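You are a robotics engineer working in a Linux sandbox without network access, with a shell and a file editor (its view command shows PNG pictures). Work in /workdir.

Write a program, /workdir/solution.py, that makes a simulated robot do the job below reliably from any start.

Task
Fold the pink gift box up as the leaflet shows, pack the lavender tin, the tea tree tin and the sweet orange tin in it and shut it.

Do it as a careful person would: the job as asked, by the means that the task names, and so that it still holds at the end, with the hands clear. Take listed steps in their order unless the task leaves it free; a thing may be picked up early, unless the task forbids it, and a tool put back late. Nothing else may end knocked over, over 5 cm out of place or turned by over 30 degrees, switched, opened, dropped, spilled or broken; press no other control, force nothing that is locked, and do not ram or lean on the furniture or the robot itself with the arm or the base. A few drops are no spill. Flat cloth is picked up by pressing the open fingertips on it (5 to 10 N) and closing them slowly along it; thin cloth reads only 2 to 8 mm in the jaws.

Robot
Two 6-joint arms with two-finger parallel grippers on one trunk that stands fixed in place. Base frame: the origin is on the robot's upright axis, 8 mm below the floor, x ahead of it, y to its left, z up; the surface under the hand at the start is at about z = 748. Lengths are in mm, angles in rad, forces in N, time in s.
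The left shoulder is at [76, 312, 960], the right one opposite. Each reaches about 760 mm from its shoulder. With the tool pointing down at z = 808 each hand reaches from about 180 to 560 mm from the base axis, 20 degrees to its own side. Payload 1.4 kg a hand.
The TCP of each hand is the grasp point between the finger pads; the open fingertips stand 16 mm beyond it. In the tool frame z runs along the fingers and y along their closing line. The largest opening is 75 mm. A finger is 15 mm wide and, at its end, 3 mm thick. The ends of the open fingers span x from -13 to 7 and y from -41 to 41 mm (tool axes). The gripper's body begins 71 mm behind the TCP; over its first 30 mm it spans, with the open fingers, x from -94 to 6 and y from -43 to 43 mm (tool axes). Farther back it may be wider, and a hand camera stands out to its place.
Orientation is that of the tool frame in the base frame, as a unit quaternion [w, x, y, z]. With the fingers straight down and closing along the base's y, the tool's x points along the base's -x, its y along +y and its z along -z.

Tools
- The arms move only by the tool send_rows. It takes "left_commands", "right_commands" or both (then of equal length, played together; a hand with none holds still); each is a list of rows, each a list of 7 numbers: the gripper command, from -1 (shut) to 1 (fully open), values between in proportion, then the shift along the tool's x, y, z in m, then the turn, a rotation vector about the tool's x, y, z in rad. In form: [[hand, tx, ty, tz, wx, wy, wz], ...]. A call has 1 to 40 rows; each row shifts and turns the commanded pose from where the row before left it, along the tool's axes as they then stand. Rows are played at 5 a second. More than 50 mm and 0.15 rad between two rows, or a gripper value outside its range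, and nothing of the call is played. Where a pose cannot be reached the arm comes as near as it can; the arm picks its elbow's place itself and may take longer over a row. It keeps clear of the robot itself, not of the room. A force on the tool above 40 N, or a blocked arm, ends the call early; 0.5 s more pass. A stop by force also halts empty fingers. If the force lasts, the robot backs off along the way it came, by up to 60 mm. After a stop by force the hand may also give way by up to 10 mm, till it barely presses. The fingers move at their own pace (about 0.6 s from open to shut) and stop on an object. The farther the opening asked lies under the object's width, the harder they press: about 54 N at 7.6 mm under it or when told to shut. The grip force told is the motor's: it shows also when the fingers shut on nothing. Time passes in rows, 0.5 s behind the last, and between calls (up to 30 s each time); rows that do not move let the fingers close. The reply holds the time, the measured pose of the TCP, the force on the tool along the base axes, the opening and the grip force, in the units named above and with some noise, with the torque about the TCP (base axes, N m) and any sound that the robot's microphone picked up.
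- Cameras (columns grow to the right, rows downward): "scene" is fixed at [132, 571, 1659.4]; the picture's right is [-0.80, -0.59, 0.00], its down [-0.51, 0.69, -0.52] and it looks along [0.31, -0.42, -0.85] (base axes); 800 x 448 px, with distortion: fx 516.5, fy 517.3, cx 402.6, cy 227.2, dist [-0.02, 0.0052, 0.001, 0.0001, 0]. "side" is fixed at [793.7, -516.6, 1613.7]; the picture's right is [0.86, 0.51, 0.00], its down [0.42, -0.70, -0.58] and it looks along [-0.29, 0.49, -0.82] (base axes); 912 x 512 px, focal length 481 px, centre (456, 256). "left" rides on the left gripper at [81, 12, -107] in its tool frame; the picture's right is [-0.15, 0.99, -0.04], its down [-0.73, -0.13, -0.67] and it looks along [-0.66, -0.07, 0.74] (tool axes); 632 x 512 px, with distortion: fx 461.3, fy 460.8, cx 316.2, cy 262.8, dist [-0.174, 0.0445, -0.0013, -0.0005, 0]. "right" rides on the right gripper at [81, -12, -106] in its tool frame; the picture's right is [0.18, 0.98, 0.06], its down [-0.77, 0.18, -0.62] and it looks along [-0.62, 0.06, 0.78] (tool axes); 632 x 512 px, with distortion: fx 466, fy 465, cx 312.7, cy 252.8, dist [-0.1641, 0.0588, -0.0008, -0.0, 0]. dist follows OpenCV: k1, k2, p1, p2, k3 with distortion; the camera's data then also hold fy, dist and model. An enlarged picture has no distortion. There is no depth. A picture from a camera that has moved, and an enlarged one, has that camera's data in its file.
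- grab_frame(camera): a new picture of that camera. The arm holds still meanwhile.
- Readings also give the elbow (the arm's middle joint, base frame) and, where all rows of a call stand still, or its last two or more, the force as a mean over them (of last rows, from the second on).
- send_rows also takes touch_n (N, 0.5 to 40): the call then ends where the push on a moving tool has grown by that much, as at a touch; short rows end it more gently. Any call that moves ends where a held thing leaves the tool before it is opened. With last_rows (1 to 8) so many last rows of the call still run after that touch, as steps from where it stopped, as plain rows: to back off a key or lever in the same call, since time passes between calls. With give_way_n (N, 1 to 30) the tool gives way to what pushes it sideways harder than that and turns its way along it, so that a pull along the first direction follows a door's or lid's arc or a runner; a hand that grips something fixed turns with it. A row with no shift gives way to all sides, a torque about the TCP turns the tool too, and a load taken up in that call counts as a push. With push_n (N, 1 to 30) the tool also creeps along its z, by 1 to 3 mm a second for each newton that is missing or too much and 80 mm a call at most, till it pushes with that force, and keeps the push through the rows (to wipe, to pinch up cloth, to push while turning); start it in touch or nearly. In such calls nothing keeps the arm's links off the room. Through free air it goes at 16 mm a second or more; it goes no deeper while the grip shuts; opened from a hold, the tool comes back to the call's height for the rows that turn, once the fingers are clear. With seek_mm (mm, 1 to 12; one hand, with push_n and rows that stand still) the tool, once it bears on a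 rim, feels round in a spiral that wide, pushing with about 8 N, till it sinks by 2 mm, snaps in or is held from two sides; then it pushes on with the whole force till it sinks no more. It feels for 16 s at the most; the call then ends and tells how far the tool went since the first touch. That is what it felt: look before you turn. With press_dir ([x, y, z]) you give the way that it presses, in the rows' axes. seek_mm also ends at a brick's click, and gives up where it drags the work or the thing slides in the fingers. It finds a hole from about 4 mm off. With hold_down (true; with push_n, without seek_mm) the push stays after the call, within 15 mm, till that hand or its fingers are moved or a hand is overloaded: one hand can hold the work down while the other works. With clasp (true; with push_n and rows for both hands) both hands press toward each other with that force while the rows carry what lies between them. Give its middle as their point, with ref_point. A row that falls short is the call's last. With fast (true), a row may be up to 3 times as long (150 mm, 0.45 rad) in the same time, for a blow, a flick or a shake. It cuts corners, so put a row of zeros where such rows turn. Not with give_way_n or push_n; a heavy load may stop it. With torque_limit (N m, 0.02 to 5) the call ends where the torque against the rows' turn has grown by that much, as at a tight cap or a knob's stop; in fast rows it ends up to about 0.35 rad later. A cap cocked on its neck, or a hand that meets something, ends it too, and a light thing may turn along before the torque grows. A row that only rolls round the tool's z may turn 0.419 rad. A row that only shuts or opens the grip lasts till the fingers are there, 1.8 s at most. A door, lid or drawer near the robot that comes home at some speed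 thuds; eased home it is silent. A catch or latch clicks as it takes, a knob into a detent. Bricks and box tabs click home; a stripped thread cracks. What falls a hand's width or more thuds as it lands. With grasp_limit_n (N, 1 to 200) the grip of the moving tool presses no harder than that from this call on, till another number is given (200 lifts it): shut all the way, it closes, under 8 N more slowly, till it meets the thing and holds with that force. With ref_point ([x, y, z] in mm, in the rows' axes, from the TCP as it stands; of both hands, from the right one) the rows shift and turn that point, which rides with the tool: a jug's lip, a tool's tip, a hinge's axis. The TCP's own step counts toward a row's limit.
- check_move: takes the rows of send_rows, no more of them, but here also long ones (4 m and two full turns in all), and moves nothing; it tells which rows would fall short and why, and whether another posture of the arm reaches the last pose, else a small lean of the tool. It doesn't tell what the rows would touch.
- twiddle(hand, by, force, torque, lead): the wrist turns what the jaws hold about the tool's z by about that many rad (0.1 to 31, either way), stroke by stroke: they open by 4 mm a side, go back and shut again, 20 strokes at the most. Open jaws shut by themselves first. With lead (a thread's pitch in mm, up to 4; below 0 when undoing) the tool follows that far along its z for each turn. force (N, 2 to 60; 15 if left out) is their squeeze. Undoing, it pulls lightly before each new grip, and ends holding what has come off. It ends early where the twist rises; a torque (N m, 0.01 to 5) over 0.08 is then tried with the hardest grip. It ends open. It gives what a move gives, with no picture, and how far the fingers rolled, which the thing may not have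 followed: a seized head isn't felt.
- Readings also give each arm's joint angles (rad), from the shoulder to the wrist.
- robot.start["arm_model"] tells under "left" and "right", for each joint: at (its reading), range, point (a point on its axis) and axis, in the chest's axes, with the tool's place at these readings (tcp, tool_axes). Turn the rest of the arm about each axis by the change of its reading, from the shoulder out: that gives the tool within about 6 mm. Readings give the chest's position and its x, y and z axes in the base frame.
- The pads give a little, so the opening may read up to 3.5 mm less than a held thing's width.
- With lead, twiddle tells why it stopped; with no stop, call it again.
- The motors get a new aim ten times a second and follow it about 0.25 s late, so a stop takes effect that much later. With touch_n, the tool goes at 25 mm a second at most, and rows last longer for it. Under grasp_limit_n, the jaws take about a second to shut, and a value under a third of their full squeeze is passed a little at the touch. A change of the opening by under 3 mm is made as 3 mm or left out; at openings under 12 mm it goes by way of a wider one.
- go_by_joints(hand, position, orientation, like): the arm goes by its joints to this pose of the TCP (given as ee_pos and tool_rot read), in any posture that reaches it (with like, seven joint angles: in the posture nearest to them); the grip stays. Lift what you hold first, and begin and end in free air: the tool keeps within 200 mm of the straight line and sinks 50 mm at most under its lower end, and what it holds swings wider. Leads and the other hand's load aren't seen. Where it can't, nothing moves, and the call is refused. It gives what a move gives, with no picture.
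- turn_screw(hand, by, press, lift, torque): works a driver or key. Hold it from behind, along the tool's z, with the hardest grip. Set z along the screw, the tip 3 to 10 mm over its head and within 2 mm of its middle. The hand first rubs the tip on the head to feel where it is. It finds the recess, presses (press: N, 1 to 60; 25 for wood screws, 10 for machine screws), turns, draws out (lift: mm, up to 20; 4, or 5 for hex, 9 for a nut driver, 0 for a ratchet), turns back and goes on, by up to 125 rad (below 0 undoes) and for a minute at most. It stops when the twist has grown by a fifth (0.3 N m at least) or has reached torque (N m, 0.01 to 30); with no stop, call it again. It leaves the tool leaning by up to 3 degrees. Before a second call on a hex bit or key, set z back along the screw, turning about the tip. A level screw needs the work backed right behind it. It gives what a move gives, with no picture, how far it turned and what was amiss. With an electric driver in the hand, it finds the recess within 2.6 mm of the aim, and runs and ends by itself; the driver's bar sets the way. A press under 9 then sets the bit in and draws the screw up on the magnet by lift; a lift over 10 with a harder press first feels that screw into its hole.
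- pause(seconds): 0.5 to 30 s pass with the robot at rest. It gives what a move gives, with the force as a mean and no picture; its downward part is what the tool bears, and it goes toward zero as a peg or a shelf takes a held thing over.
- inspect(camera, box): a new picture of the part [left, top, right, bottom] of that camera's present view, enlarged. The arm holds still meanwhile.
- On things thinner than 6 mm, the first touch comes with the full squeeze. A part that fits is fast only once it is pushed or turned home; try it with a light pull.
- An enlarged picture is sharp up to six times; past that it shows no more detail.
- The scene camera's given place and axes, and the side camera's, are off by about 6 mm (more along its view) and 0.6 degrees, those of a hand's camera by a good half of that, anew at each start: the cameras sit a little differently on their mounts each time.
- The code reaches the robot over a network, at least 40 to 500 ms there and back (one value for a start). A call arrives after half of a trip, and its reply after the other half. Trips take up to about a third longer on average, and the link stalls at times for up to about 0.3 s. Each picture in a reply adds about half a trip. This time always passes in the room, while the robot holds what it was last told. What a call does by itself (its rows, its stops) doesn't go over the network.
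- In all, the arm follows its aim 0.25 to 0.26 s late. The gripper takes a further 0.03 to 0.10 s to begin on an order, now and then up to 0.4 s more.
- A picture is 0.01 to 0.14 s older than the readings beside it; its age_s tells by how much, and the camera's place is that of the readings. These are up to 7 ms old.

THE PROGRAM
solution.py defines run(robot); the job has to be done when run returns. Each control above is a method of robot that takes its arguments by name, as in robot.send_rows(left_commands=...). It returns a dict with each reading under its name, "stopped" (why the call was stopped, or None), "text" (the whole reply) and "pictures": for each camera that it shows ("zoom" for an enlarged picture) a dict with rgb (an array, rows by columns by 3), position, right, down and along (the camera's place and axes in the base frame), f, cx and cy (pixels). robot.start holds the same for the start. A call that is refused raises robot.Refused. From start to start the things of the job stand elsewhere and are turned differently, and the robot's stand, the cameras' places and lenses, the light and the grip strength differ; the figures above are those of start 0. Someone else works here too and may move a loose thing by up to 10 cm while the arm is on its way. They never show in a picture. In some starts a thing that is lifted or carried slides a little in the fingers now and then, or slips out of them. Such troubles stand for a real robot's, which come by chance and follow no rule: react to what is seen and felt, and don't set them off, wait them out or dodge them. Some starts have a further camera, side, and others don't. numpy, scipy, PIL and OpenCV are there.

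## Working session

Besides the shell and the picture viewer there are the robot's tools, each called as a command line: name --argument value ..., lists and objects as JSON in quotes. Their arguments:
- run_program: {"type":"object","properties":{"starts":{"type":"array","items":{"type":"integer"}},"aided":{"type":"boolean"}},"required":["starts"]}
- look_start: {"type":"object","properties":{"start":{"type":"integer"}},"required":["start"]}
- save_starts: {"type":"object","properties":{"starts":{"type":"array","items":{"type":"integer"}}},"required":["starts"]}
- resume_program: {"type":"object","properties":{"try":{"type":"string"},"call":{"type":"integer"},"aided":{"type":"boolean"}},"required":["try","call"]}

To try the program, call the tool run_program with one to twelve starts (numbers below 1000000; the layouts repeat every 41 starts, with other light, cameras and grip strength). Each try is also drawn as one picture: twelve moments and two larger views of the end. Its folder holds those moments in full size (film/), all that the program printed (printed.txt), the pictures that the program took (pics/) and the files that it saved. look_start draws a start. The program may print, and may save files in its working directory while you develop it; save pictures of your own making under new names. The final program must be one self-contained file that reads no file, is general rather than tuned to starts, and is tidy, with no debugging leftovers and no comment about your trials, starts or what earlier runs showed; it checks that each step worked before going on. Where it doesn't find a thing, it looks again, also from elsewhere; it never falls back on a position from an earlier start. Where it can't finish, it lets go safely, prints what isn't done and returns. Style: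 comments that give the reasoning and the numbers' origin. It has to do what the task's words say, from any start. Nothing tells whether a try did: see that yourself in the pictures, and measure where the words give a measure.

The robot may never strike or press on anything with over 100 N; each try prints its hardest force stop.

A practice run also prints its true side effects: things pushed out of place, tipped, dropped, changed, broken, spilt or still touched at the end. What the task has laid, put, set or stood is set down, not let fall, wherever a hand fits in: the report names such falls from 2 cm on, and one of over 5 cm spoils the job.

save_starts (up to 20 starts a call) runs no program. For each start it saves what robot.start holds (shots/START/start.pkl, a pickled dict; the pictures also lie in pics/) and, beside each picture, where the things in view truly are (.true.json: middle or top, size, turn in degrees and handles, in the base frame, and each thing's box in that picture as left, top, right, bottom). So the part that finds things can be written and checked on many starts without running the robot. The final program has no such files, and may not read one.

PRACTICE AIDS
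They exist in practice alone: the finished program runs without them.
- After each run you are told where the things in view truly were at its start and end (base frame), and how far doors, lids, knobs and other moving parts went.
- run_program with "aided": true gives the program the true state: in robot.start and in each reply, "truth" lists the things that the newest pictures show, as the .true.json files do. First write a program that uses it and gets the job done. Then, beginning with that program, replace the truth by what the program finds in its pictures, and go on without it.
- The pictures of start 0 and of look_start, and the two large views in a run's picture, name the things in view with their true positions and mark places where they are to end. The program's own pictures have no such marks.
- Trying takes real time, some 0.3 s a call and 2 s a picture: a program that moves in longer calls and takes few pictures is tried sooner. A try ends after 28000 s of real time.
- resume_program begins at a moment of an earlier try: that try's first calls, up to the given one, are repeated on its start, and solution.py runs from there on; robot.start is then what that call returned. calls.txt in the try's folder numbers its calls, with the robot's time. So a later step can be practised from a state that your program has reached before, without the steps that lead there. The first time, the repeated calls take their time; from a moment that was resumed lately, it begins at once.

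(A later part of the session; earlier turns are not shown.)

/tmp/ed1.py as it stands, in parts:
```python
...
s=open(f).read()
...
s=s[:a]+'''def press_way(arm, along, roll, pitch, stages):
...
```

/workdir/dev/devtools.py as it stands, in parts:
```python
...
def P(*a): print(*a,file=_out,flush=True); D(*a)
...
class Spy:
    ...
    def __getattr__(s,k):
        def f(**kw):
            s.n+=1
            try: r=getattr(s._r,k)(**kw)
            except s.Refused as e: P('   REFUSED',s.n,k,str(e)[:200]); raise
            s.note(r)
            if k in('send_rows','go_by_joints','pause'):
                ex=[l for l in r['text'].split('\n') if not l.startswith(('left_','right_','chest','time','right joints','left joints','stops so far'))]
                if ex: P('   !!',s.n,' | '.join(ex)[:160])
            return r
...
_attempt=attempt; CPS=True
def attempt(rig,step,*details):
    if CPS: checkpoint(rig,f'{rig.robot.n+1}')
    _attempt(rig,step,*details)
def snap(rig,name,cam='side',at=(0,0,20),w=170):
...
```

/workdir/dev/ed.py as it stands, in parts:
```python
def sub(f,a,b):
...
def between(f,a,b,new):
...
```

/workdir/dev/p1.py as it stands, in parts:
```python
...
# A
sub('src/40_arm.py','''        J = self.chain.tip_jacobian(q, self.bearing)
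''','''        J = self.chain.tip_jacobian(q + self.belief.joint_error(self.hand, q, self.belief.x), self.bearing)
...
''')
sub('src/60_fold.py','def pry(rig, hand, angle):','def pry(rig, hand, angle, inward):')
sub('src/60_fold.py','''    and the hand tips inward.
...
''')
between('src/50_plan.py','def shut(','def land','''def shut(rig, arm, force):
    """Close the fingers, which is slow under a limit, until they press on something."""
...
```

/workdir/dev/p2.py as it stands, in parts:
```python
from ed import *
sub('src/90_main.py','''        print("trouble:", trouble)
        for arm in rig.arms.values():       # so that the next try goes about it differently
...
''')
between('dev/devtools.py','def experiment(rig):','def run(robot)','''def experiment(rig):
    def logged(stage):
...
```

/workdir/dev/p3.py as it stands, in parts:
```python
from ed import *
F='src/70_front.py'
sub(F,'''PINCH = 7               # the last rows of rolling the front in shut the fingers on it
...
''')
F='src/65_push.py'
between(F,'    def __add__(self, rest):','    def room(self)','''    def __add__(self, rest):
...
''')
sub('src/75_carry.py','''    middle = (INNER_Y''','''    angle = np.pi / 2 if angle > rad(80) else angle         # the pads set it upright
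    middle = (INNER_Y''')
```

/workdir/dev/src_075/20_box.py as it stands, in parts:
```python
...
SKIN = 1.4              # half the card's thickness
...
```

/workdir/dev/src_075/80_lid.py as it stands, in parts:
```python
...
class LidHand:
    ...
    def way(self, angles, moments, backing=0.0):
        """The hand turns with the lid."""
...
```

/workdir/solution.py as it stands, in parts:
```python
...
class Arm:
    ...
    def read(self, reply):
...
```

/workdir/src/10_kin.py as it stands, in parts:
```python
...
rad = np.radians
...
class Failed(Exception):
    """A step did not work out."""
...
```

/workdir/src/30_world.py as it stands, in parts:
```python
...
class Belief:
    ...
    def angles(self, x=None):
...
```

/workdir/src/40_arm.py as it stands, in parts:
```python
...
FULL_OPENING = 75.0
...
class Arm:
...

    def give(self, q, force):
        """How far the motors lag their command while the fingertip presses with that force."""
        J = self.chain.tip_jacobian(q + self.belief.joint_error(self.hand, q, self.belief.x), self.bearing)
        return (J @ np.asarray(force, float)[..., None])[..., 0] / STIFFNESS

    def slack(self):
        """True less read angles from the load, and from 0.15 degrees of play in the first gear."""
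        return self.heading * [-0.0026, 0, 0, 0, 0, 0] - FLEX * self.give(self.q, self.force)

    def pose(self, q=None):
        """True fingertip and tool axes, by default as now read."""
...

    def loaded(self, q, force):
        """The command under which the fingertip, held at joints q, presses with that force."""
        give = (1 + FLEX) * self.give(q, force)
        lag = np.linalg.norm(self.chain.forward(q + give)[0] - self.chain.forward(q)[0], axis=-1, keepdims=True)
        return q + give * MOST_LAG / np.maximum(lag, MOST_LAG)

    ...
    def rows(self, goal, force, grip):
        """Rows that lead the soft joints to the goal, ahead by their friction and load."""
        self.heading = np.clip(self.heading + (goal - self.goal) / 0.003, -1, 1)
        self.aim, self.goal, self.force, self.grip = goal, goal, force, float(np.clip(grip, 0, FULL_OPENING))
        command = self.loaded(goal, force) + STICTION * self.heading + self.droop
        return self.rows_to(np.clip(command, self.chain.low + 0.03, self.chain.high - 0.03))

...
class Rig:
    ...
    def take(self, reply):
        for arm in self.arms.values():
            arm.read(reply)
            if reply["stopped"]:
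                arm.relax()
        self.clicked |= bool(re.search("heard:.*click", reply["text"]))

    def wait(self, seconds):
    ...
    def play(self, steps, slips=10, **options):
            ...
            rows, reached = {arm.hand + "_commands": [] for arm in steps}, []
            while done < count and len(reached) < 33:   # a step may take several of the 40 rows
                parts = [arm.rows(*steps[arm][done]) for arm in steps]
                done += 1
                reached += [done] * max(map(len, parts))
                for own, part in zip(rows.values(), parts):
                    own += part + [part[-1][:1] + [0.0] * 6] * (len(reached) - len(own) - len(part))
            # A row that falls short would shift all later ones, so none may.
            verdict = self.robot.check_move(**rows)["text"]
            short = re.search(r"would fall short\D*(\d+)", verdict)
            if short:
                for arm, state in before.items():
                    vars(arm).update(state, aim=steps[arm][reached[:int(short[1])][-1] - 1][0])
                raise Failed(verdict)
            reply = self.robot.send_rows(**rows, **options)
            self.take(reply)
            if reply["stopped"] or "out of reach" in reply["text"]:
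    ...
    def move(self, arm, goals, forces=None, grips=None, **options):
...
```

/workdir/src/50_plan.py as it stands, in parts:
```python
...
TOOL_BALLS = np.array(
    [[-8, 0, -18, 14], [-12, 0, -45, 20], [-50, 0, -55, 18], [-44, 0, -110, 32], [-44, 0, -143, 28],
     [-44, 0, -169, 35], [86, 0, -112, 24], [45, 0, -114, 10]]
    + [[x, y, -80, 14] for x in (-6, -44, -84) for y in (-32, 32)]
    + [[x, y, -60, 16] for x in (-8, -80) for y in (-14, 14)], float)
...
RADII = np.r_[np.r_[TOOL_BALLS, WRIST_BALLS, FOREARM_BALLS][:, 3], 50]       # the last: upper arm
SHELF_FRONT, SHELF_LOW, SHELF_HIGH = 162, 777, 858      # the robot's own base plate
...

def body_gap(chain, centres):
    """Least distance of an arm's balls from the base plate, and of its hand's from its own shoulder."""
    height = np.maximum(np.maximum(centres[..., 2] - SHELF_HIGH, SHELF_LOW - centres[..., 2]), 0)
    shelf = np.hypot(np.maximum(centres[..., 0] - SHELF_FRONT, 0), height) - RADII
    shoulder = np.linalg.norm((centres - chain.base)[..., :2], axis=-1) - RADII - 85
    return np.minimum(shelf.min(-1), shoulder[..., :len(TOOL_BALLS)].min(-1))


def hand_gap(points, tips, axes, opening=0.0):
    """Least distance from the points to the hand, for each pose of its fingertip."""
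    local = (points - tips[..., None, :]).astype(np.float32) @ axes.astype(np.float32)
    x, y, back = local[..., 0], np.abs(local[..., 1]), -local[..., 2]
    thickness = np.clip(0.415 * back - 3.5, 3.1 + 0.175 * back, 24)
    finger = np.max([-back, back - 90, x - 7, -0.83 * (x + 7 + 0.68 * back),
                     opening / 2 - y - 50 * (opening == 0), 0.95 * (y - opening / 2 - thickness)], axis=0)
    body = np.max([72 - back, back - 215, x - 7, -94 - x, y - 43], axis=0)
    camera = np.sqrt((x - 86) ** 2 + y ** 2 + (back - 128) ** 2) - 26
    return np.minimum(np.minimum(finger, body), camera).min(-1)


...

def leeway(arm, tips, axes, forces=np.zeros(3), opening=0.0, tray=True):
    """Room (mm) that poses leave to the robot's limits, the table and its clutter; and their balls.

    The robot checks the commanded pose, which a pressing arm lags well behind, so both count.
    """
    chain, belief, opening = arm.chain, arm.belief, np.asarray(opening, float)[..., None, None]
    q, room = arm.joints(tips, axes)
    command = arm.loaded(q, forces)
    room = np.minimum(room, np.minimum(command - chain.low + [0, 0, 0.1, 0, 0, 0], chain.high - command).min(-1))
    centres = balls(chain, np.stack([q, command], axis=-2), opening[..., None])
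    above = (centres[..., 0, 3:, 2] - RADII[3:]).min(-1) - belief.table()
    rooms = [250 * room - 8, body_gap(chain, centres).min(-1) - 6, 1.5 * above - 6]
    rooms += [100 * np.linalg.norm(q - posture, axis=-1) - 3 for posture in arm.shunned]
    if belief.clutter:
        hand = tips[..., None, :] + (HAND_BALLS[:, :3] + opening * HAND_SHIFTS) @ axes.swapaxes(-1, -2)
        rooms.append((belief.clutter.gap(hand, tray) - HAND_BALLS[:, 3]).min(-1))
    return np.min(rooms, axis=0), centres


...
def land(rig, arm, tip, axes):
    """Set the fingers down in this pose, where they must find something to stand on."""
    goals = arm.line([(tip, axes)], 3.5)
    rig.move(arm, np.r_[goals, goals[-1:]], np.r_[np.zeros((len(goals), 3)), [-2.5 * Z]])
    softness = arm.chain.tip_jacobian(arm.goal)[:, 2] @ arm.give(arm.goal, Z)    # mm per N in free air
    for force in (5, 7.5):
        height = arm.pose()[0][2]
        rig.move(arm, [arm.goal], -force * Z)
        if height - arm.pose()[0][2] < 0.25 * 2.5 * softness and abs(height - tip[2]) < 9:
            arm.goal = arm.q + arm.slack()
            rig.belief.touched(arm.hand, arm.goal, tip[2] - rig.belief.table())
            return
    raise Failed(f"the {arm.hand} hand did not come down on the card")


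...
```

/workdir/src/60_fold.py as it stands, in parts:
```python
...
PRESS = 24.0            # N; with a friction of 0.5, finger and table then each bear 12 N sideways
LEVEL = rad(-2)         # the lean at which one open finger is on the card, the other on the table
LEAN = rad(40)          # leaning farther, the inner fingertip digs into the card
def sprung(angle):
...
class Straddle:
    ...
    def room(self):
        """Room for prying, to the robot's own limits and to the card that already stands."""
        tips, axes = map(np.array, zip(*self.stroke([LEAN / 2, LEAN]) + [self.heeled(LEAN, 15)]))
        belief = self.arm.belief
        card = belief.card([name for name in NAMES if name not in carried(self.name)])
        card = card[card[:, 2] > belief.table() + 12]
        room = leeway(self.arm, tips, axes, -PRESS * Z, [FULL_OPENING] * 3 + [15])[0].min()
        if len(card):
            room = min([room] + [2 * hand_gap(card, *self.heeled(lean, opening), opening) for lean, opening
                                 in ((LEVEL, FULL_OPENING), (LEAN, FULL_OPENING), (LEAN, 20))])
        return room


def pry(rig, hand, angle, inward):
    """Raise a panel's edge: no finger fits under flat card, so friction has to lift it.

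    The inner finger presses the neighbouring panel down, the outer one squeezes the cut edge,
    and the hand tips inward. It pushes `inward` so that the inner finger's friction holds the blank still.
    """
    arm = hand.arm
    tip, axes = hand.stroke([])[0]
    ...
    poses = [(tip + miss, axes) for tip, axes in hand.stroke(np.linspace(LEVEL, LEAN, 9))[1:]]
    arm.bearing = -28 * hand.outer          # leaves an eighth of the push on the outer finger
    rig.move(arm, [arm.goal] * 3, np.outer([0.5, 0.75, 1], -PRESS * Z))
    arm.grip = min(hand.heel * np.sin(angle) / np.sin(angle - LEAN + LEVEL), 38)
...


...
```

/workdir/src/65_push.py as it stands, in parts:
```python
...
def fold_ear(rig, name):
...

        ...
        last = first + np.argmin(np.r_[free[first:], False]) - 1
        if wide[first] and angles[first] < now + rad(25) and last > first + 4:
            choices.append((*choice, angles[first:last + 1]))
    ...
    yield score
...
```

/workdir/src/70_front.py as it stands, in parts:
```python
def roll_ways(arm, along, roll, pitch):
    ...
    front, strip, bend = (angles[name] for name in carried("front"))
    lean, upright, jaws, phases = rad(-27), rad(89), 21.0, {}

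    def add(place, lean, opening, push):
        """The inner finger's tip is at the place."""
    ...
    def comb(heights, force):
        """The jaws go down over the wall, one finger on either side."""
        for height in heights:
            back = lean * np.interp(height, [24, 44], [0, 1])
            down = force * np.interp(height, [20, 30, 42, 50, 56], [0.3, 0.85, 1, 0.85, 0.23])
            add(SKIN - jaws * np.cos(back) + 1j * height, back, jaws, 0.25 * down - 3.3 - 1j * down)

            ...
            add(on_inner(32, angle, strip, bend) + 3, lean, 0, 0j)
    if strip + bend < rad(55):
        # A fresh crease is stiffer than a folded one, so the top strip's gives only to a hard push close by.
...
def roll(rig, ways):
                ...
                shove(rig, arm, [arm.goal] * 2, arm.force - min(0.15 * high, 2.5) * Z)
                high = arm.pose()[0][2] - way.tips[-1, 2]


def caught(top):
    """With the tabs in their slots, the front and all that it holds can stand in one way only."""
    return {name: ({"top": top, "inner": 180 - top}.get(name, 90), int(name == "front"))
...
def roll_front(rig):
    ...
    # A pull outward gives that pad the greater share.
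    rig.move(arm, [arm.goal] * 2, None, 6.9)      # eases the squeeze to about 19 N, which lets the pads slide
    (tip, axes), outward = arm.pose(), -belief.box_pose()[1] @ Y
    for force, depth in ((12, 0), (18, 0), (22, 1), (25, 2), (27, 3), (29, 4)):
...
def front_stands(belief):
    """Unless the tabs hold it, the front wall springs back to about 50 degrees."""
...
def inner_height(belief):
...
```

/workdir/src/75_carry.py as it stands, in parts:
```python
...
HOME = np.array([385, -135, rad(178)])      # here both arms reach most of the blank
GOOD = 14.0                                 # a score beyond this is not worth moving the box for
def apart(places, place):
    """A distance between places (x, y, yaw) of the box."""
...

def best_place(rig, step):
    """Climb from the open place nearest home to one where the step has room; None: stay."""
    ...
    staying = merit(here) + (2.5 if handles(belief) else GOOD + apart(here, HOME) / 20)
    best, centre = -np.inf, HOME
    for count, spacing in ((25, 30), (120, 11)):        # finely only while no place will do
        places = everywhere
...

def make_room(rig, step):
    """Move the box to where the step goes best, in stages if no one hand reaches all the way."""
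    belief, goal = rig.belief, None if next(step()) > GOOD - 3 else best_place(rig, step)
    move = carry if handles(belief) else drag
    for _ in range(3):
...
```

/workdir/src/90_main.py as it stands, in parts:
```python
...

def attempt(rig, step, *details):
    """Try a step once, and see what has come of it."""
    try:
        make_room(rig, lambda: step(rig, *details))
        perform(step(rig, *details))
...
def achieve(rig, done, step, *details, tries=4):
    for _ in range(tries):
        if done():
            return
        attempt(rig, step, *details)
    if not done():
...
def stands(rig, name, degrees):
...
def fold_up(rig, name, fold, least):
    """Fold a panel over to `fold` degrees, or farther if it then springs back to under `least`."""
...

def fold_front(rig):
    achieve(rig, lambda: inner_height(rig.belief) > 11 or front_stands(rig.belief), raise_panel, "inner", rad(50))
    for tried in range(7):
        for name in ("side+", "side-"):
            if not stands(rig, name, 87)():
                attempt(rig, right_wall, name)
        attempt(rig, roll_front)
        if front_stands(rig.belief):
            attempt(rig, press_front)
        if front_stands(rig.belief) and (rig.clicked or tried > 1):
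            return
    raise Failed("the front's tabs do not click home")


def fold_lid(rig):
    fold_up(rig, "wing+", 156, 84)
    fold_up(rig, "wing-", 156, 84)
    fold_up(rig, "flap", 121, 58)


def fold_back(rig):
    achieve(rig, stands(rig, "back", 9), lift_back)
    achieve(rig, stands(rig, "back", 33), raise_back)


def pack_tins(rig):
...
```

```bash
cd /workdir && cat > dev/p99.py <<'E'
from ed import *
f='src/50_plan.py'
between(f,"def body_gap","def hand_gap",'''def body_gap(chain, centres):
    """Least distance of an arm's balls from the base plate and the trunk, and of its hand's from its shoulder."""
    height = np.maximum(np.maximum(centres[..., 2] - SHELF_HIGH, SHELF_LOW - centres[..., 2]), 0)
    shelf = np.hypot(np.maximum(centres[..., 0] - SHELF_FRONT, 0), height) - RADII
    trunk = np.linalg.norm(centres[..., :2], axis=-1) - RADII
    shoulder = np.linalg.norm((centres - chain.base)[..., :2], axis=-1) - RADII - 85
    return np.minimum(np.minimum(shelf, trunk).min(-1), shoulder[..., :len(TOOL_BALLS)].min(-1))


''')
sub(f,"opening=0.0, tray=True):","opening=0.0, tray=True, bearing=0.0):")
sub(f,"command = arm.loaded(q, forces)","command = arm.loaded(q, forces, bearing)")
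sub(f,"arm.give(arm.goal, Z)    #","arm.give(arm.goal, Z, 0.0)    #")
f='src/40_arm.py'
sub(f,"def give(self, q, force):","def give(self, q, force, bearing):")
sub(f,"self.belief.x), self.bearing)","self.belief.x), bearing)")
sub(f,"self.give(self.q, self.force)","self.give(self.q, self.force, self.bearing)")
sub(f,"def loaded(self, q, force):","def loaded(self, q, force, bearing):")
sub(f,"self.give(q, force)\n","self.give(q, force, bearing)\n")
sub(f,"self.loaded(goal, force) +","self.loaded(goal, force, self.bearing) +")
sub(f,'''        self.clicked |= bool(re.search("heard:.*click", reply["text"]))
''','''        self.listen(reply)

    def listen(self, reply):
        self.clicked |= bool(re.search("heard:.*click", reply["text"]))
        return reply["text"]
''')
sub(f,'''self.robot.check_move(**rows)["text"]''','''self.listen(self.robot.check_move(**rows))''')
f='src/60_fold.py'
sub(f,"[FULL_OPENING] * 3 + [15])[0].min()","[FULL_OPENING] * 3 + [15], bearing=-HEEL * self.outer)[0].min()")
sub(f,"    arm.bearing = -28 * hand.outer          # leaves an eighth of the push on the outer finger\n","    arm.bearing = -HEEL * hand.outer\n")
sub(f,"LEVEL = rad(-2) ","HEEL = 28.0             # mm off the open hand's middle; a push there leaves an eighth to the outer finger\nLEVEL = rad(-2) ")
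f='src/65_push.py'
sub(f,"and last > first + 4:","and sprung(angles[last]) > min(now + rad(20), rad(85)):")
f='src/70_front.py'
sub(f,"rad(-27), rad(89), 21.0, {}","rad(-27), rad(89), 26.0, {}")
sub(f,'''        """The jaws go down over the wall, one finger on either side."""
        for height in heights:
            back = lean * np.interp(height, [24, 44], [0, 1])
''','''        """The jaws go down over the wall; they narrow once the outer finger is safely past its top."""
        for height in heights:
            back, opening = lean * np.interp(height, [24, 44], [0, 1]), np.interp(height, [36, 42], [21, jaws])
''')
sub(f,"add(SKIN - jaws * np.cos(back) + 1j * height, back, jaws,","add(SKIN - opening * np.cos(back) + 1j * height, back, opening,")
sub(f,"if strip + bend < rad(55):","if strip + bend < rad(90):")
sub(f,'''                high = arm.pose()[0][2] - way.tips[-1, 2]

''','''                high = arm.pose()[0][2] - way.tips[-1, 2]
        if phase == "straddle" and high > 15:
            raise Failed("the fingers do not get down over the front wall")

''')
sub(f,'''    rig.move(arm, [arm.goal] * 2, None, 6.9)      # eases the squeeze to about 19 N, which lets the pads slide
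''','''    if arm.opening < 7:
        raise Failed("the fingers have not got both layers of the front wall")
    for _ in range(2):
        if arm.squeeze > 28:                        # eased to about 19 N, the pads can slide
            rig.move(arm, [arm.goal] * 2, None, arm.opening - 2.3)
''')
f='src/90_main.py'
between(f,"def fold_front","def fold_lid",'''def fold_front(rig):
    belief = rig.belief
    for _ in range(7):
        if not front_stands(belief):
            achieve(rig, lambda: inner_height(belief) > 11, raise_panel, "inner", rad(50))
            for name in ("side+", "side-"):
                if not stands(rig, name, 87)():
                    attempt(rig, right_wall, name)
            attempt(rig, roll_front)
        if front_stands(belief):
            attempt(rig, press_front)
        for _ in range(2):      # tabs that only stand on the floor let go when the wall is handled
            if front_stands(belief) and not rig.clicked:
                attempt(rig, right_wall, "front")
        if front_stands(belief):
            return
    raise Failed("the front's tabs do not click home")


def mend_front(rig):
    if not front_stands(rig.belief):
        fold_front(rig)


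''')
sub(f,'''def fold_lid(rig):
    fold_up(rig, "wing+", 156, 84)
    fold_up(rig, "wing-", 156, 84)
    fold_up(rig, "flap", 121, 58)
''','''def fold_lid(rig):
    for name, fold, least in (("wing+", 156, 84), ("wing-", 156, 84), ("flap", 121, 58)):
        fold_up(rig, name, fold, least)
        mend_front(rig)
''')
sub(f,'''33), raise_back)
''','''33), raise_back)
    mend_front(rig)
''')
sub(f,'''def attempt(rig, step, *details):''','''def attempt(rig, step, *details, elsewhere=False):''')
sub(f,"lambda: step(rig, *details))","lambda: step(rig, *details), elsewhere)")
sub(f,'''    for _ in range(tries):
        if done():
            return
        attempt(rig, step, *details)''','''    for tried in range(tries):
        if done():
            return
        attempt(rig, step, *details, elsewhere=tried > 1)''')
f='src/75_carry.py'
sub(f,"def best_place(rig, step):","def best_place(rig, step, elsewhere):")
sub(f,'''    best, centre = -np.inf, HOME
''','''    if elsewhere:
        staying, everywhere = staying - 15, everywhere[apart(everywhere, here) > 25]
    best, centre = -np.inf, HOME
''')
sub(f,'''def make_room(rig, step):
    """Move the box to where the step goes best, in stages if no one hand reaches all the way."""
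    belief, goal = rig.belief, None if next(step()) > GOOD - 3 else best_place(rig, step)
''','''def make_room(rig, step, elsewhere):
    """Move the box to where the step goes best, in stages if no one hand reaches all the way.

    `elsewhere` asks for a new place, because the step has been tried in vain at this one.
    """
    belief = rig.belief
    goal = best_place(rig, step, elsewhere) if elsewhere or next(step()) < GOOD - 3 else None
''')
f='dev/devtools.py'
sub(f,"def attempt(rig,step,*details):","def attempt(rig,step,*details,**kw):")
sub(f,"_attempt(rig,step,*details)","_attempt(rig,step,*details,**kw)")
sub(f,'''            if k in('send_rows','go_by_joints','pause'):''','''            if k not in('send_rows','go_by_joints','pause') and 'heard' in r.get('text',''): P('   !!',s.n,k,'HEARD',r['text'][r['text'].index('heard'):][:40])
            if k in('send_rows','go_by_joints','pause'):''')
E
cd dev && python3 p99.py; cd ..; grep -n "\.give(\|\.loaded(" src/*.py; cat src/78_tins.py; dev/det.sh 099_start53 1534 1686 | grep -v "lift_off\|evidence" | cut -c1-170
```

```text
src/40_arm.py:60:        return self.heading * [-0.0026, 0, 0, 0, 0, 0] - FLEX * self.give(self.q, self.force, self.bearing)
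src/40_arm.py:69:        give = (1 + FLEX) * self.give(q, force, bearing)
src/40_arm.py:108:        command = self.loaded(goal, force, self.bearing) + STICTION * self.heading + self.droop
src/50_plan.py:75:    command = arm.loaded(q, forces, bearing)
src/50_plan.py:178:    softness = arm.chain.tip_jacobian(arm.goal)[:, 2] @ arm.give(arm.goal, Z, 0.0)    # mm per N in free air


# ---------------------------------------------------------------------------
# Packing the tins
# ---------------------------------------------------------------------------

# Ways to hold a tin level: the hand tilted forward by so much, and turned from its arm's direction.
TILTS, TURNS = rad([0, -12, 12, 22, 30, 37]), rad(np.arange(-105, 106, 15))
TIN_OPENING = 64.0


def tin_grasps(arm, top, depth=13.0):
    """Fingertips and axes, by tilt and turn, with the fingers reaching that far down the tin."""
    x, y, _ = top - arm.chain.base
    axes = about(2, np.arctan2(y, x) + TURNS) @ about(1, np.pi - TILTS[:, None])
    return top + 5 * axes[..., 2] * [1, 1, 0] + (standing(axes)[..., 2:] - depth) * Z, axes


def grasp_scores(arm, name, top):
    """How much room each way of holding the tin has, with its lid's middle there."""
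    belief = arm.belief
    rim = TIN_RADIUS * about(2, np.arange(24) * np.pi / 12) @ X
    things = np.concatenate([belief.card()] + [other + rim for key, other in belief.tins.items() if key != name])
    things = things[things[:, 2] > belief.table() + 8]
    tips, axes = tin_grasps(arm, top)
    gaps = [hand_gap(things, tips + up * Z, axes, TIN_OPENING) for up in (0, 50)]
    room = np.minimum(leeway(arm, tips, axes, opening=TIN_OPENING, tray=False)[0], 1.5 * np.minimum(*gaps))
    room = np.minimum(room, leeway(arm, tips + 72 * Z, axes, opening=TIN_OPENING)[0])
    camera = belief.clutter.gap(tips + axes @ (arm.mount[0] - TIP)) - 25
    return worth(np.minimum(room, camera)) - 12 * np.abs(TILTS)[:, None] - 5 * over_rim(belief, tips, axes)


def over_rim(belief, tips, axes):
    """Whether a fingertip would be near the tray's rim, or beyond it."""
    gaps = [belief.clutter.gap(tips + side * axes[..., 1] - 30 * Z) for side in (-34, 0, 34)]
    return (gaps[1] < 0) & (np.max(gaps, axis=0) > -18)


def packed(belief, name):
    """In the box, and out of the way of the lid's wings and flap."""
    x, y, _ = belief.in_box(belief.tins[name])
    return abs(x) < 64 and -18 < y < 28


def plan_transfer(rig, name):
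    """Score, arm, goal, and the grasps at both ends; where no one grasp does it, by way of the table."""
    belief, arms = rig.belief, list(rig.arms.values())
    others = [top for key, top in belief.tins.items() if key != name]

    def space(top):
        return min([np.linalg.norm((top - other)[:2]) for other in others], default=np.inf)

    def scores(top):
        return np.array([grasp_scores(arm, name, top) for arm in arms])

    def link(first, second, source, goal):
        """The best pair of grasps with the same tilt, where the arm also reaches half way between them."""
        halfway = np.array([arm.joints(*tin_grasps(arm, (source + goal) / 2 + 60 * Z))[1] for arm in arms])
        first, second, turns = first[..., None], second[..., None, :], np.arange(len(TURNS))
        least = np.minimum(np.minimum(first, second), worth(200 * halfway - 8)[..., (turns + turns[:, None]) // 2])
        arm, tilt, pick, put = best = np.unravel_index(np.argmax(10 * least + first + second), least.shape)
        return least[best], arms[arm], goal, (tilt, pick), (tilt, put)

    # In a row along the middle, both ends first; off it only where another tin is in the way.
    spots = np.array([[x, y, SKIN + TIN_HEIGHT] for y in (3, 18, -12) for x in (-57, 57, *range(-20, 21))])
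    seats = belief.on_panel("floor", spots)
    seat = seats[np.argmax(np.minimum([space(top) for top in seats], 57) - 0.25 * np.abs(spots[:, 1] - 3))]
    source = belief.tins[name]
    start, end = scores(source), scores(seat)
    plans = [link(start, end, source, seat)]
    if plans[0][0] < 0:
        card = belief.card()[:, :2]
        for top in grid(range(280, 480, 35), range(-150, 330, 40)) + (belief.table() + TIN_HEIGHT - SKIN) * Z:
            if (space(top) > 75 and belief.clutter.gap(top) > 45 and np.linalg.norm(card - top[:2], axis=1).min() > 65
                    and top @ belief.clutter.inward > belief.clutter.edge + 55):
                halt = scores(top)
                score, *plan = link(start, halt, source, top)
                plans.append((min(score, link(halt, end, top, seat)[0]) - 5, *plan))
    return max(plans, key=lambda plan: plan[0])


def tin_way(arm, first, last):
    """A low way from one pose to the other, so that a tin that slips out does not fall far."""
    (start, axes), (end, last_axes), belief = first, last, arm.belief
    azimuth, *_, roll = np.diff(arm.joints([start, end], [axes, last_axes])[0], axis=0)[0]
    turn = azimuth - roll + wrap(rotvec(last_axes @ axes.T)[2] - azimuth + roll)
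    shares = np.linspace(0, 1, 20)
    tips, turned = start + shares[:, None] * (end - start), about(2, shares * turn) @ axes
    card = belief.card()
    distance = np.linalg.norm(tips[:, None, :2] - card[:, :2], axis=2)
    tips[:, 2] = np.maximum((card[:, 2] + np.interp(distance, [45, 250], [26, -180])).max(1), belief.table() + 48)
    return list(zip(tips, turned))


def pack_tin(rig, name, wary):
    """Take a tin to its seat; when wary, only if the hand's camera shows it from close by."""
    belief = rig.belief
    score, arm, goal, pick, put = plan_transfer(rig, name)
    yield score
    park(rig, rig.other(arm))
    top = belief.tins[name]
    tip, axes = (part[pick] for part in tin_grasps(arm, top))
    depth = 9.5 if over_rim(belief, tip, axes) else 13.0
    come_over(rig, arm, tip, axes, TIN_OPENING)
    sink(rig, arm, tip + 35 * Z, axes)
    seen = find_tins(rig.view(arm.hand))
    belief.tins.update(seen)
    if wary and name not in seen or np.linalg.norm((belief.tins[name] - top)[:2]) > 15:
        raise Failed(f"the {name} is not where it was")
    tip = tin_grasps(arm, belief.tins[name], depth)[0][pick]
    rig.travel(arm, arm.line([(tip + 22 * Z, axes), (tip, axes)], 7))
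    shut(rig, arm, 30)
    if not 44 < arm.opening < 54:
        raise Failed(f"the {name} is not between the fingers")
    rig.set_down.discard(name)
    end, last_axes = (part[put] for part in tin_grasps(arm, goal, depth))
    try:
        rig.move(arm, arm.line([(tip + 6 * Z, axes)] + tin_way(arm, (tip, axes), (end, last_axes)), 20), slips=0)
        rig.move(arm, arm.line([(end + 22 * Z, last_axes)], 12), slips=0)
        lag = 0.7 * (arm.pose(arm.goal)[0] - arm.pose()[0])
        rig.move(arm, arm.line([(end + lag - 2 * Z, last_axes)], 5))
    finally:
        belief.tins[name] = np.r_[arm.pose()[0][:2], goal[2]]
    if arm.opening > 44 and arm.pose()[0][2] < end[2] + 8:
        rig.set_down.add(name)
    rig.move(arm, [arm.goal], None, 59.0)
    rig.travel(arm, arm.line([(end + lag + 25 * Z, last_axes)]))
    rise(rig, arm)


def locate_tin(rig, name):
    """Look for a tin where it was last, then all over the table."""
    belief, postures = rig.belief, []

    def nearby():
        for distance in (280, 380) if name in belief.tins else ():
            arm = min(rig.arms.values(), key=lambda arm: np.linalg.norm(arm.chain.base - belief.tins[name]))
            park(rig, rig.other(arm))
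            yield look_at(rig, arm, belief.tins[name], distance, postures)
            postures.append(arm.goal)

    for view in itertools.chain(nearby(), sweep(rig)):
        seen = find_tins(view)
        belief.tins.update(seen)
        if name in seen:
            return
    raise Failed(f"the {name} is nowhere to be seen")
  1534 2370s obs[8] at 384,-122,174 e(9,2,-3,1) top=90/86 inner=90/93
1534 PACK_TIN sweet orange tin True score 9
1542 sink l -236,-183,50 err -1.4,-1.6,1.8 |2| open 63.8 0.1 
1545 pack_tin l -236,-185,14 err -0.8,0.4,0.8 |1| open 63.8 0.0 
1547 shut l -234,-184,9.3 err 0.8,0.4,-3.6 |3| open 49.4 27.7 
   !! 1549 stopped in row 7 (left hand): the held thing left the tool; the commanded pose is now the measured one
1549 pack_tin l -190,-152,39 err -0.6,-1.4,0.0 |3| open 30.0 0.1 
TROUBLE stopped in row 7 (left hand): the held thing left the tool; the commanded pose is now the measured one ['attempt', 'perform', 'perform', 'spy', 'pack_tin', 'move'
  1563 2412s obs[6] at 384,-122,174 e(9,2,-3,1)
1571 CARRY 385,-150,174 () score 25
1576 glance r -0.7,0.2,0.0
1578 sink r -20,-56,30 err 0.5,2.2,0.5 |2| open 30.0 0.0 
1580 shut r -20,-56,28 err 0.5,2.2,-2.3 |2| open 9.0 35.6 box=[375, -127, 751],173,t0 front=90 inner=94 back=41
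1582 carry r -24,-32,28 err 0.3,-1.4,-4.0 |4| open 9.0 34.9 box=[377, -152, 751],174,t0
1584 carry r -20,-59,28 err -0.0,-0.2,-4.3 |3| open 30.0 0.0 front=89
  1590 2461s obs[4] at 386,-150,174 e(9,2,-3,0)
1590 PACK_TIN sweet orange tin True score 9
1596 sink l -214,-179,42 err 2.0,-0.2,0.2 |2| open 63.6 0.0 
TROUBLE the sweet orange tin is not where it was ['attempt', 'perform', 'perform', 'spy', 'pack_tin']
  1611 2493s obs[6] at 387,-149,174 e(10,3,-3,0)
1617 PACK_TIN sweet orange tin True score 6
1621 sink l -212,-180,44 err 2.4,0.1,-0.2 |1| open 63.6 0.1 
TROUBLE the sweet orange tin is not where it was ['attempt', 'perform', 'perform', 'spy', 'pack_tin']
  1636 2537s obs[6] at 386,-149,174 e(9,3,-3,0)
1642 PACK_TIN sweet orange tin False score 5
1646 sink l -212,-179,45 err 2.4,-1.2,1.5 |2| open 63.6 0.1 
1649 pack_tin l -212,-180,10 err 1.9,-2.7,-2.1 |5| open 63.6 0.1 
1651 shut l -213,-181,9.1 err 1.4,-3.6,-3.2 |8| open 49.4 13.0 
1653 pack_tin l -4.3,-1.8,58 err -0.4,-4.1,-2.8 |1| open 48.7 26.4 
1655 pack_tin l -3.7,-2.0,34 err 0.2,-4.4,-0.8 |2| open 48.7 25.9 
1657 pack_tin l -2.5,0.0,7.1 err 1.5,-5.4,-4.5 |6| open 48.7 25.8 
1659 pack_tin l -3.5,-0.4,7.4 err 0.6,-5.8,-4.3 |1| open 58.8 0.1 
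1661 pack_tin l -2.5,0.2,33 err 1.5,-5.2,-5.8 |2| open 58.8 0.1 
  1669 2591s obs[6] at 386,-149,174 e(9,3,-3,0)
## 1681 2601s pack_tins done (516s real) at 386,-149,174 e(9,3,-3,0) swe 385,-151,766 e(8.5,2.5,5.2) tea 328,-145,764 e(7.9,2.8,3.3) lav 443,-157,768 e(8.0,3.3,7.0)
  1685 2603s obs[4] at 386,-149,174 e(9,3,-3,0)
1686 CLOSE_LID score 20
```

```bash
cd /workdir && cat dev/mk.sh && dev/mk.sh full && python3 -c "import ast;ast.parse(open('solution.py').read())" && python3 -m pyflakes solution.py 2>&1 | head -30; wc -l src/*.py dev/devtools.py
```

```text
#!/bin/bash
# dev/mk.sh EXPERIMENT [RUN CALL]: builds solution.py = src + devtools + experiment
cd /workdir; (cat src/*.py dev/devtools.py; sed "s/RUN/$2/; s/CALL/$3/" dev/$1.py) > solution.py; python3 -m py_compile solution.py
python3.13: No module named pyflakes
   127 src/10_kin.py
   118 src/20_box.py
   269 src/30_world.py
   236 src/35_edges.py
   100 src/37_table.py
   221 src/40_arm.py
   240 src/50_plan.py
   161 src/55_look.py
   136 src/60_fold.py
   123 src/65_push.py
   176 src/70_front.py
   163 src/75_carry.py
   147 src/78_tins.py
   218 src/80_lid.py
   179 src/90_main.py
   146 dev/devtools.py
  2760 total
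```

```bash
cd /workdir && cat src/90_main.py
```

```text
# ---------------------------------------------------------------------------
# The job
# ---------------------------------------------------------------------------

def lift_off(rig, arm):
    """Take the push off a hand, set down any tin that it holds, open it and lift it."""
    tip, axes = arm.pose()
    arm.goal, arm.bearing = arm.q + arm.slack(), 0.0
    rig.move(arm, [arm.goal] * 3, np.outer([0.6, 0.25, 0], arm.force))
    if arm.squeeze > 20 and abs(arm.opening - 2 * TIN_RADIUS) < 5:
        rig.move(arm, arm.line([(np.r_[tip[:2], rig.belief.table() + 5], axes)], 6))
        arm.goal = arm.q + arm.slack()
    if arm.opening > EMPTY:
        rig.move(arm, [arm.goal] * 2, None, [arm.grip, min(arm.opening + 45, FULL_OPENING)])
    try:
        rise(rig, arm)
    except Failed:          # the shoulder and the elbow can always lift the hand
        rig.move(arm, arm.swing(arm.goal - [0, 0.3, 0.15, 0, 0, 0]), np.zeros(3))


def withdraw(rig, trouble):
    """Take both hands up, the one that holds the box down last; one that is hemmed in waits its turn."""
    print("Backing off:", trouble)
    P("TROUBLE", trouble, [f.name for f in traceback.extract_tb(trouble.__traceback__)])  # DEV
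    for arm in rig.arms.values():           # so that the next try goes about it differently
        arm.shunned.append(arm.aim)
    down = sorted(rig.arms.values(), key=lambda arm: arm.opening < EMPTY)
    for arm in 3 * down:
        if arm in down:
            try:
                lift_off(rig, arm)
                down.remove(arm)
            except Failed:
                rig.anchor(arm)
    rig.belief.nudged(15.0)


def attempt(rig, step, *details, elsewhere=False):
    """Try a step once, and see what has come of it."""
    try:
        make_room(rig, lambda: step(rig, *details), elsewhere)
        perform(step(rig, *details))
        for arm in rig.arms.values():
            arm.shunned = []
    except (Failed, rig.robot.Refused) as trouble:
        withdraw(rig, trouble)
    for arm in rig.arms.values():
        if arm.adrift:
            rig.anchor(arm)
    rig.belief.nudged(3.0)
    rig.belief.doubt([name for name, spread in rig.belief.spreads().items() if 0 < spread < rad(3)], 1.5)
    observe(rig)


def achieve(rig, done, step, *details, tries=4):
    for tried in range(tries):
        if done():
            return
        attempt(rig, step, *details, elsewhere=tried > 1)
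    if not done():
        raise Failed(f"{tries} tries did not do it")


def stands(rig, name, degrees):
    return lambda: rig.belief.angles()[name] > rad(degrees)


def fold_up(rig, name, fold, least):
    """Fold a panel over to `fold` degrees, or farther if it then springs back to under `least`."""
    short, misses = 0.0, 0      # what is let pass once further strokes gain little; strokes that slipped
    for stroke in itertools.count():
        before = np.degrees(rig.belief.angles()[name])
        if before > least - short:
            return
        if stroke == 10:
            raise Failed(f"the {name} does not stay up")
        attempt(rig, raise_panel, name, rad(min(fold, 175)), misses)
        after = np.degrees(rig.belief.angles()[name])
        short += 2.5 * (before > least - 10)
        misses += after < min(before + 8, least - 10)
        if before > 20:
            fold += np.clip((least + 4 - after) / 0.64, 0, 10)


def fold_sides(rig):
    for name in sorted(("side+", "side-"), key=lambda name: -next(raise_panel(rig, name, 0))):
        fold_up(rig, name, 163, 86)


def fold_ears(rig):
    for name in ("front ear+", "front ear-", "back ear+", "back ear-"):
        achieve(rig, stands(rig, name, 76), fold_ear, name)


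def fold_front(rig):
    belief = rig.belief
    for _ in range(7):
        if not front_stands(belief):
            achieve(rig, lambda: inner_height(belief) > 11, raise_panel, "inner", rad(50))
            for name in ("side+", "side-"):
                if not stands(rig, name, 87)():
                    attempt(rig, right_wall, name)
            attempt(rig, roll_front)
        if front_stands(belief):
            attempt(rig, press_front)
        for _ in range(2):      # tabs that only stand on the floor let go when the wall is handled
            if front_stands(belief) and not rig.clicked:
                attempt(rig, right_wall, "front")
        if front_stands(belief):
            return
    raise Failed("the front's tabs do not click home")


def mend_front(rig):
    if not front_stands(rig.belief):
        fold_front(rig)


def fold_lid(rig):
    for name, fold, least in (("wing+", 156, 84), ("wing-", 156, 84), ("flap", 121, 58)):
        fold_up(rig, name, fold, least)
        mend_front(rig)


def fold_back(rig):
    achieve(rig, stands(rig, "back", 9), lift_back)
    achieve(rig, stands(rig, "back", 33), raise_back)
    mend_front(rig)


def pack_tins(rig):
    for name in 2 * list(TIN_RINGS):        # the second round makes sure that all are still there
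        for tried in range(9):
            locate_tin(rig, name)
            # A tin that has only fallen into the box is taken up and set down, if that can be done.
            if packed(rig.belief, name) and (name in rig.set_down or tried > 4):
                rig.set_down.add(name)
                break
            attempt(rig, pack_tin, name, tried < 3)
        else:
            raise Failed(f"the {name} does not get into the box")


def shut_box(rig):
    for _ in range(6):
        attempt(rig, press_lid if lid_slope(rig.belief) > rad(70) else close_lid)
        if lid_slope(rig.belief) > rad(86):
            return
    raise Failed("the lid does not stay shut")


STAGES = [("finding the things", survey), ("folding the sides up", fold_sides), ("folding the ears in", fold_ears),
          ("rolling the front wall in", fold_front), ("folding the lid's wings and flap", fold_lid),
          ("raising the back wall", fold_back), ("packing the tins", pack_tins), ("shutting the lid", shut_box)]


def work(rig, stages):
    """Go through the stages, taking one up again after a setback; returns those that are not done."""
    setbacks = 0
    while stages and setbacks < 3:
        try:
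            if setbacks and rig.belief.clutter:
                observe(rig)
            stages[0][1](rig)
            stages = stages[1:]
        except (Failed, rig.robot.Refused) as trouble:
            setbacks += 1
            withdraw(rig, trouble)
    for arm in rig.arms.values():
        with contextlib.suppress(Failed, rig.robot.Refused):
            park(rig, arm)
    return [name for name, _ in stages]


def run(robot):
    undone = work(Rig(robot), STAGES)
    print("Not done: " + ", ".join(undone) if undone else "The box is folded, packed and shut.")
```

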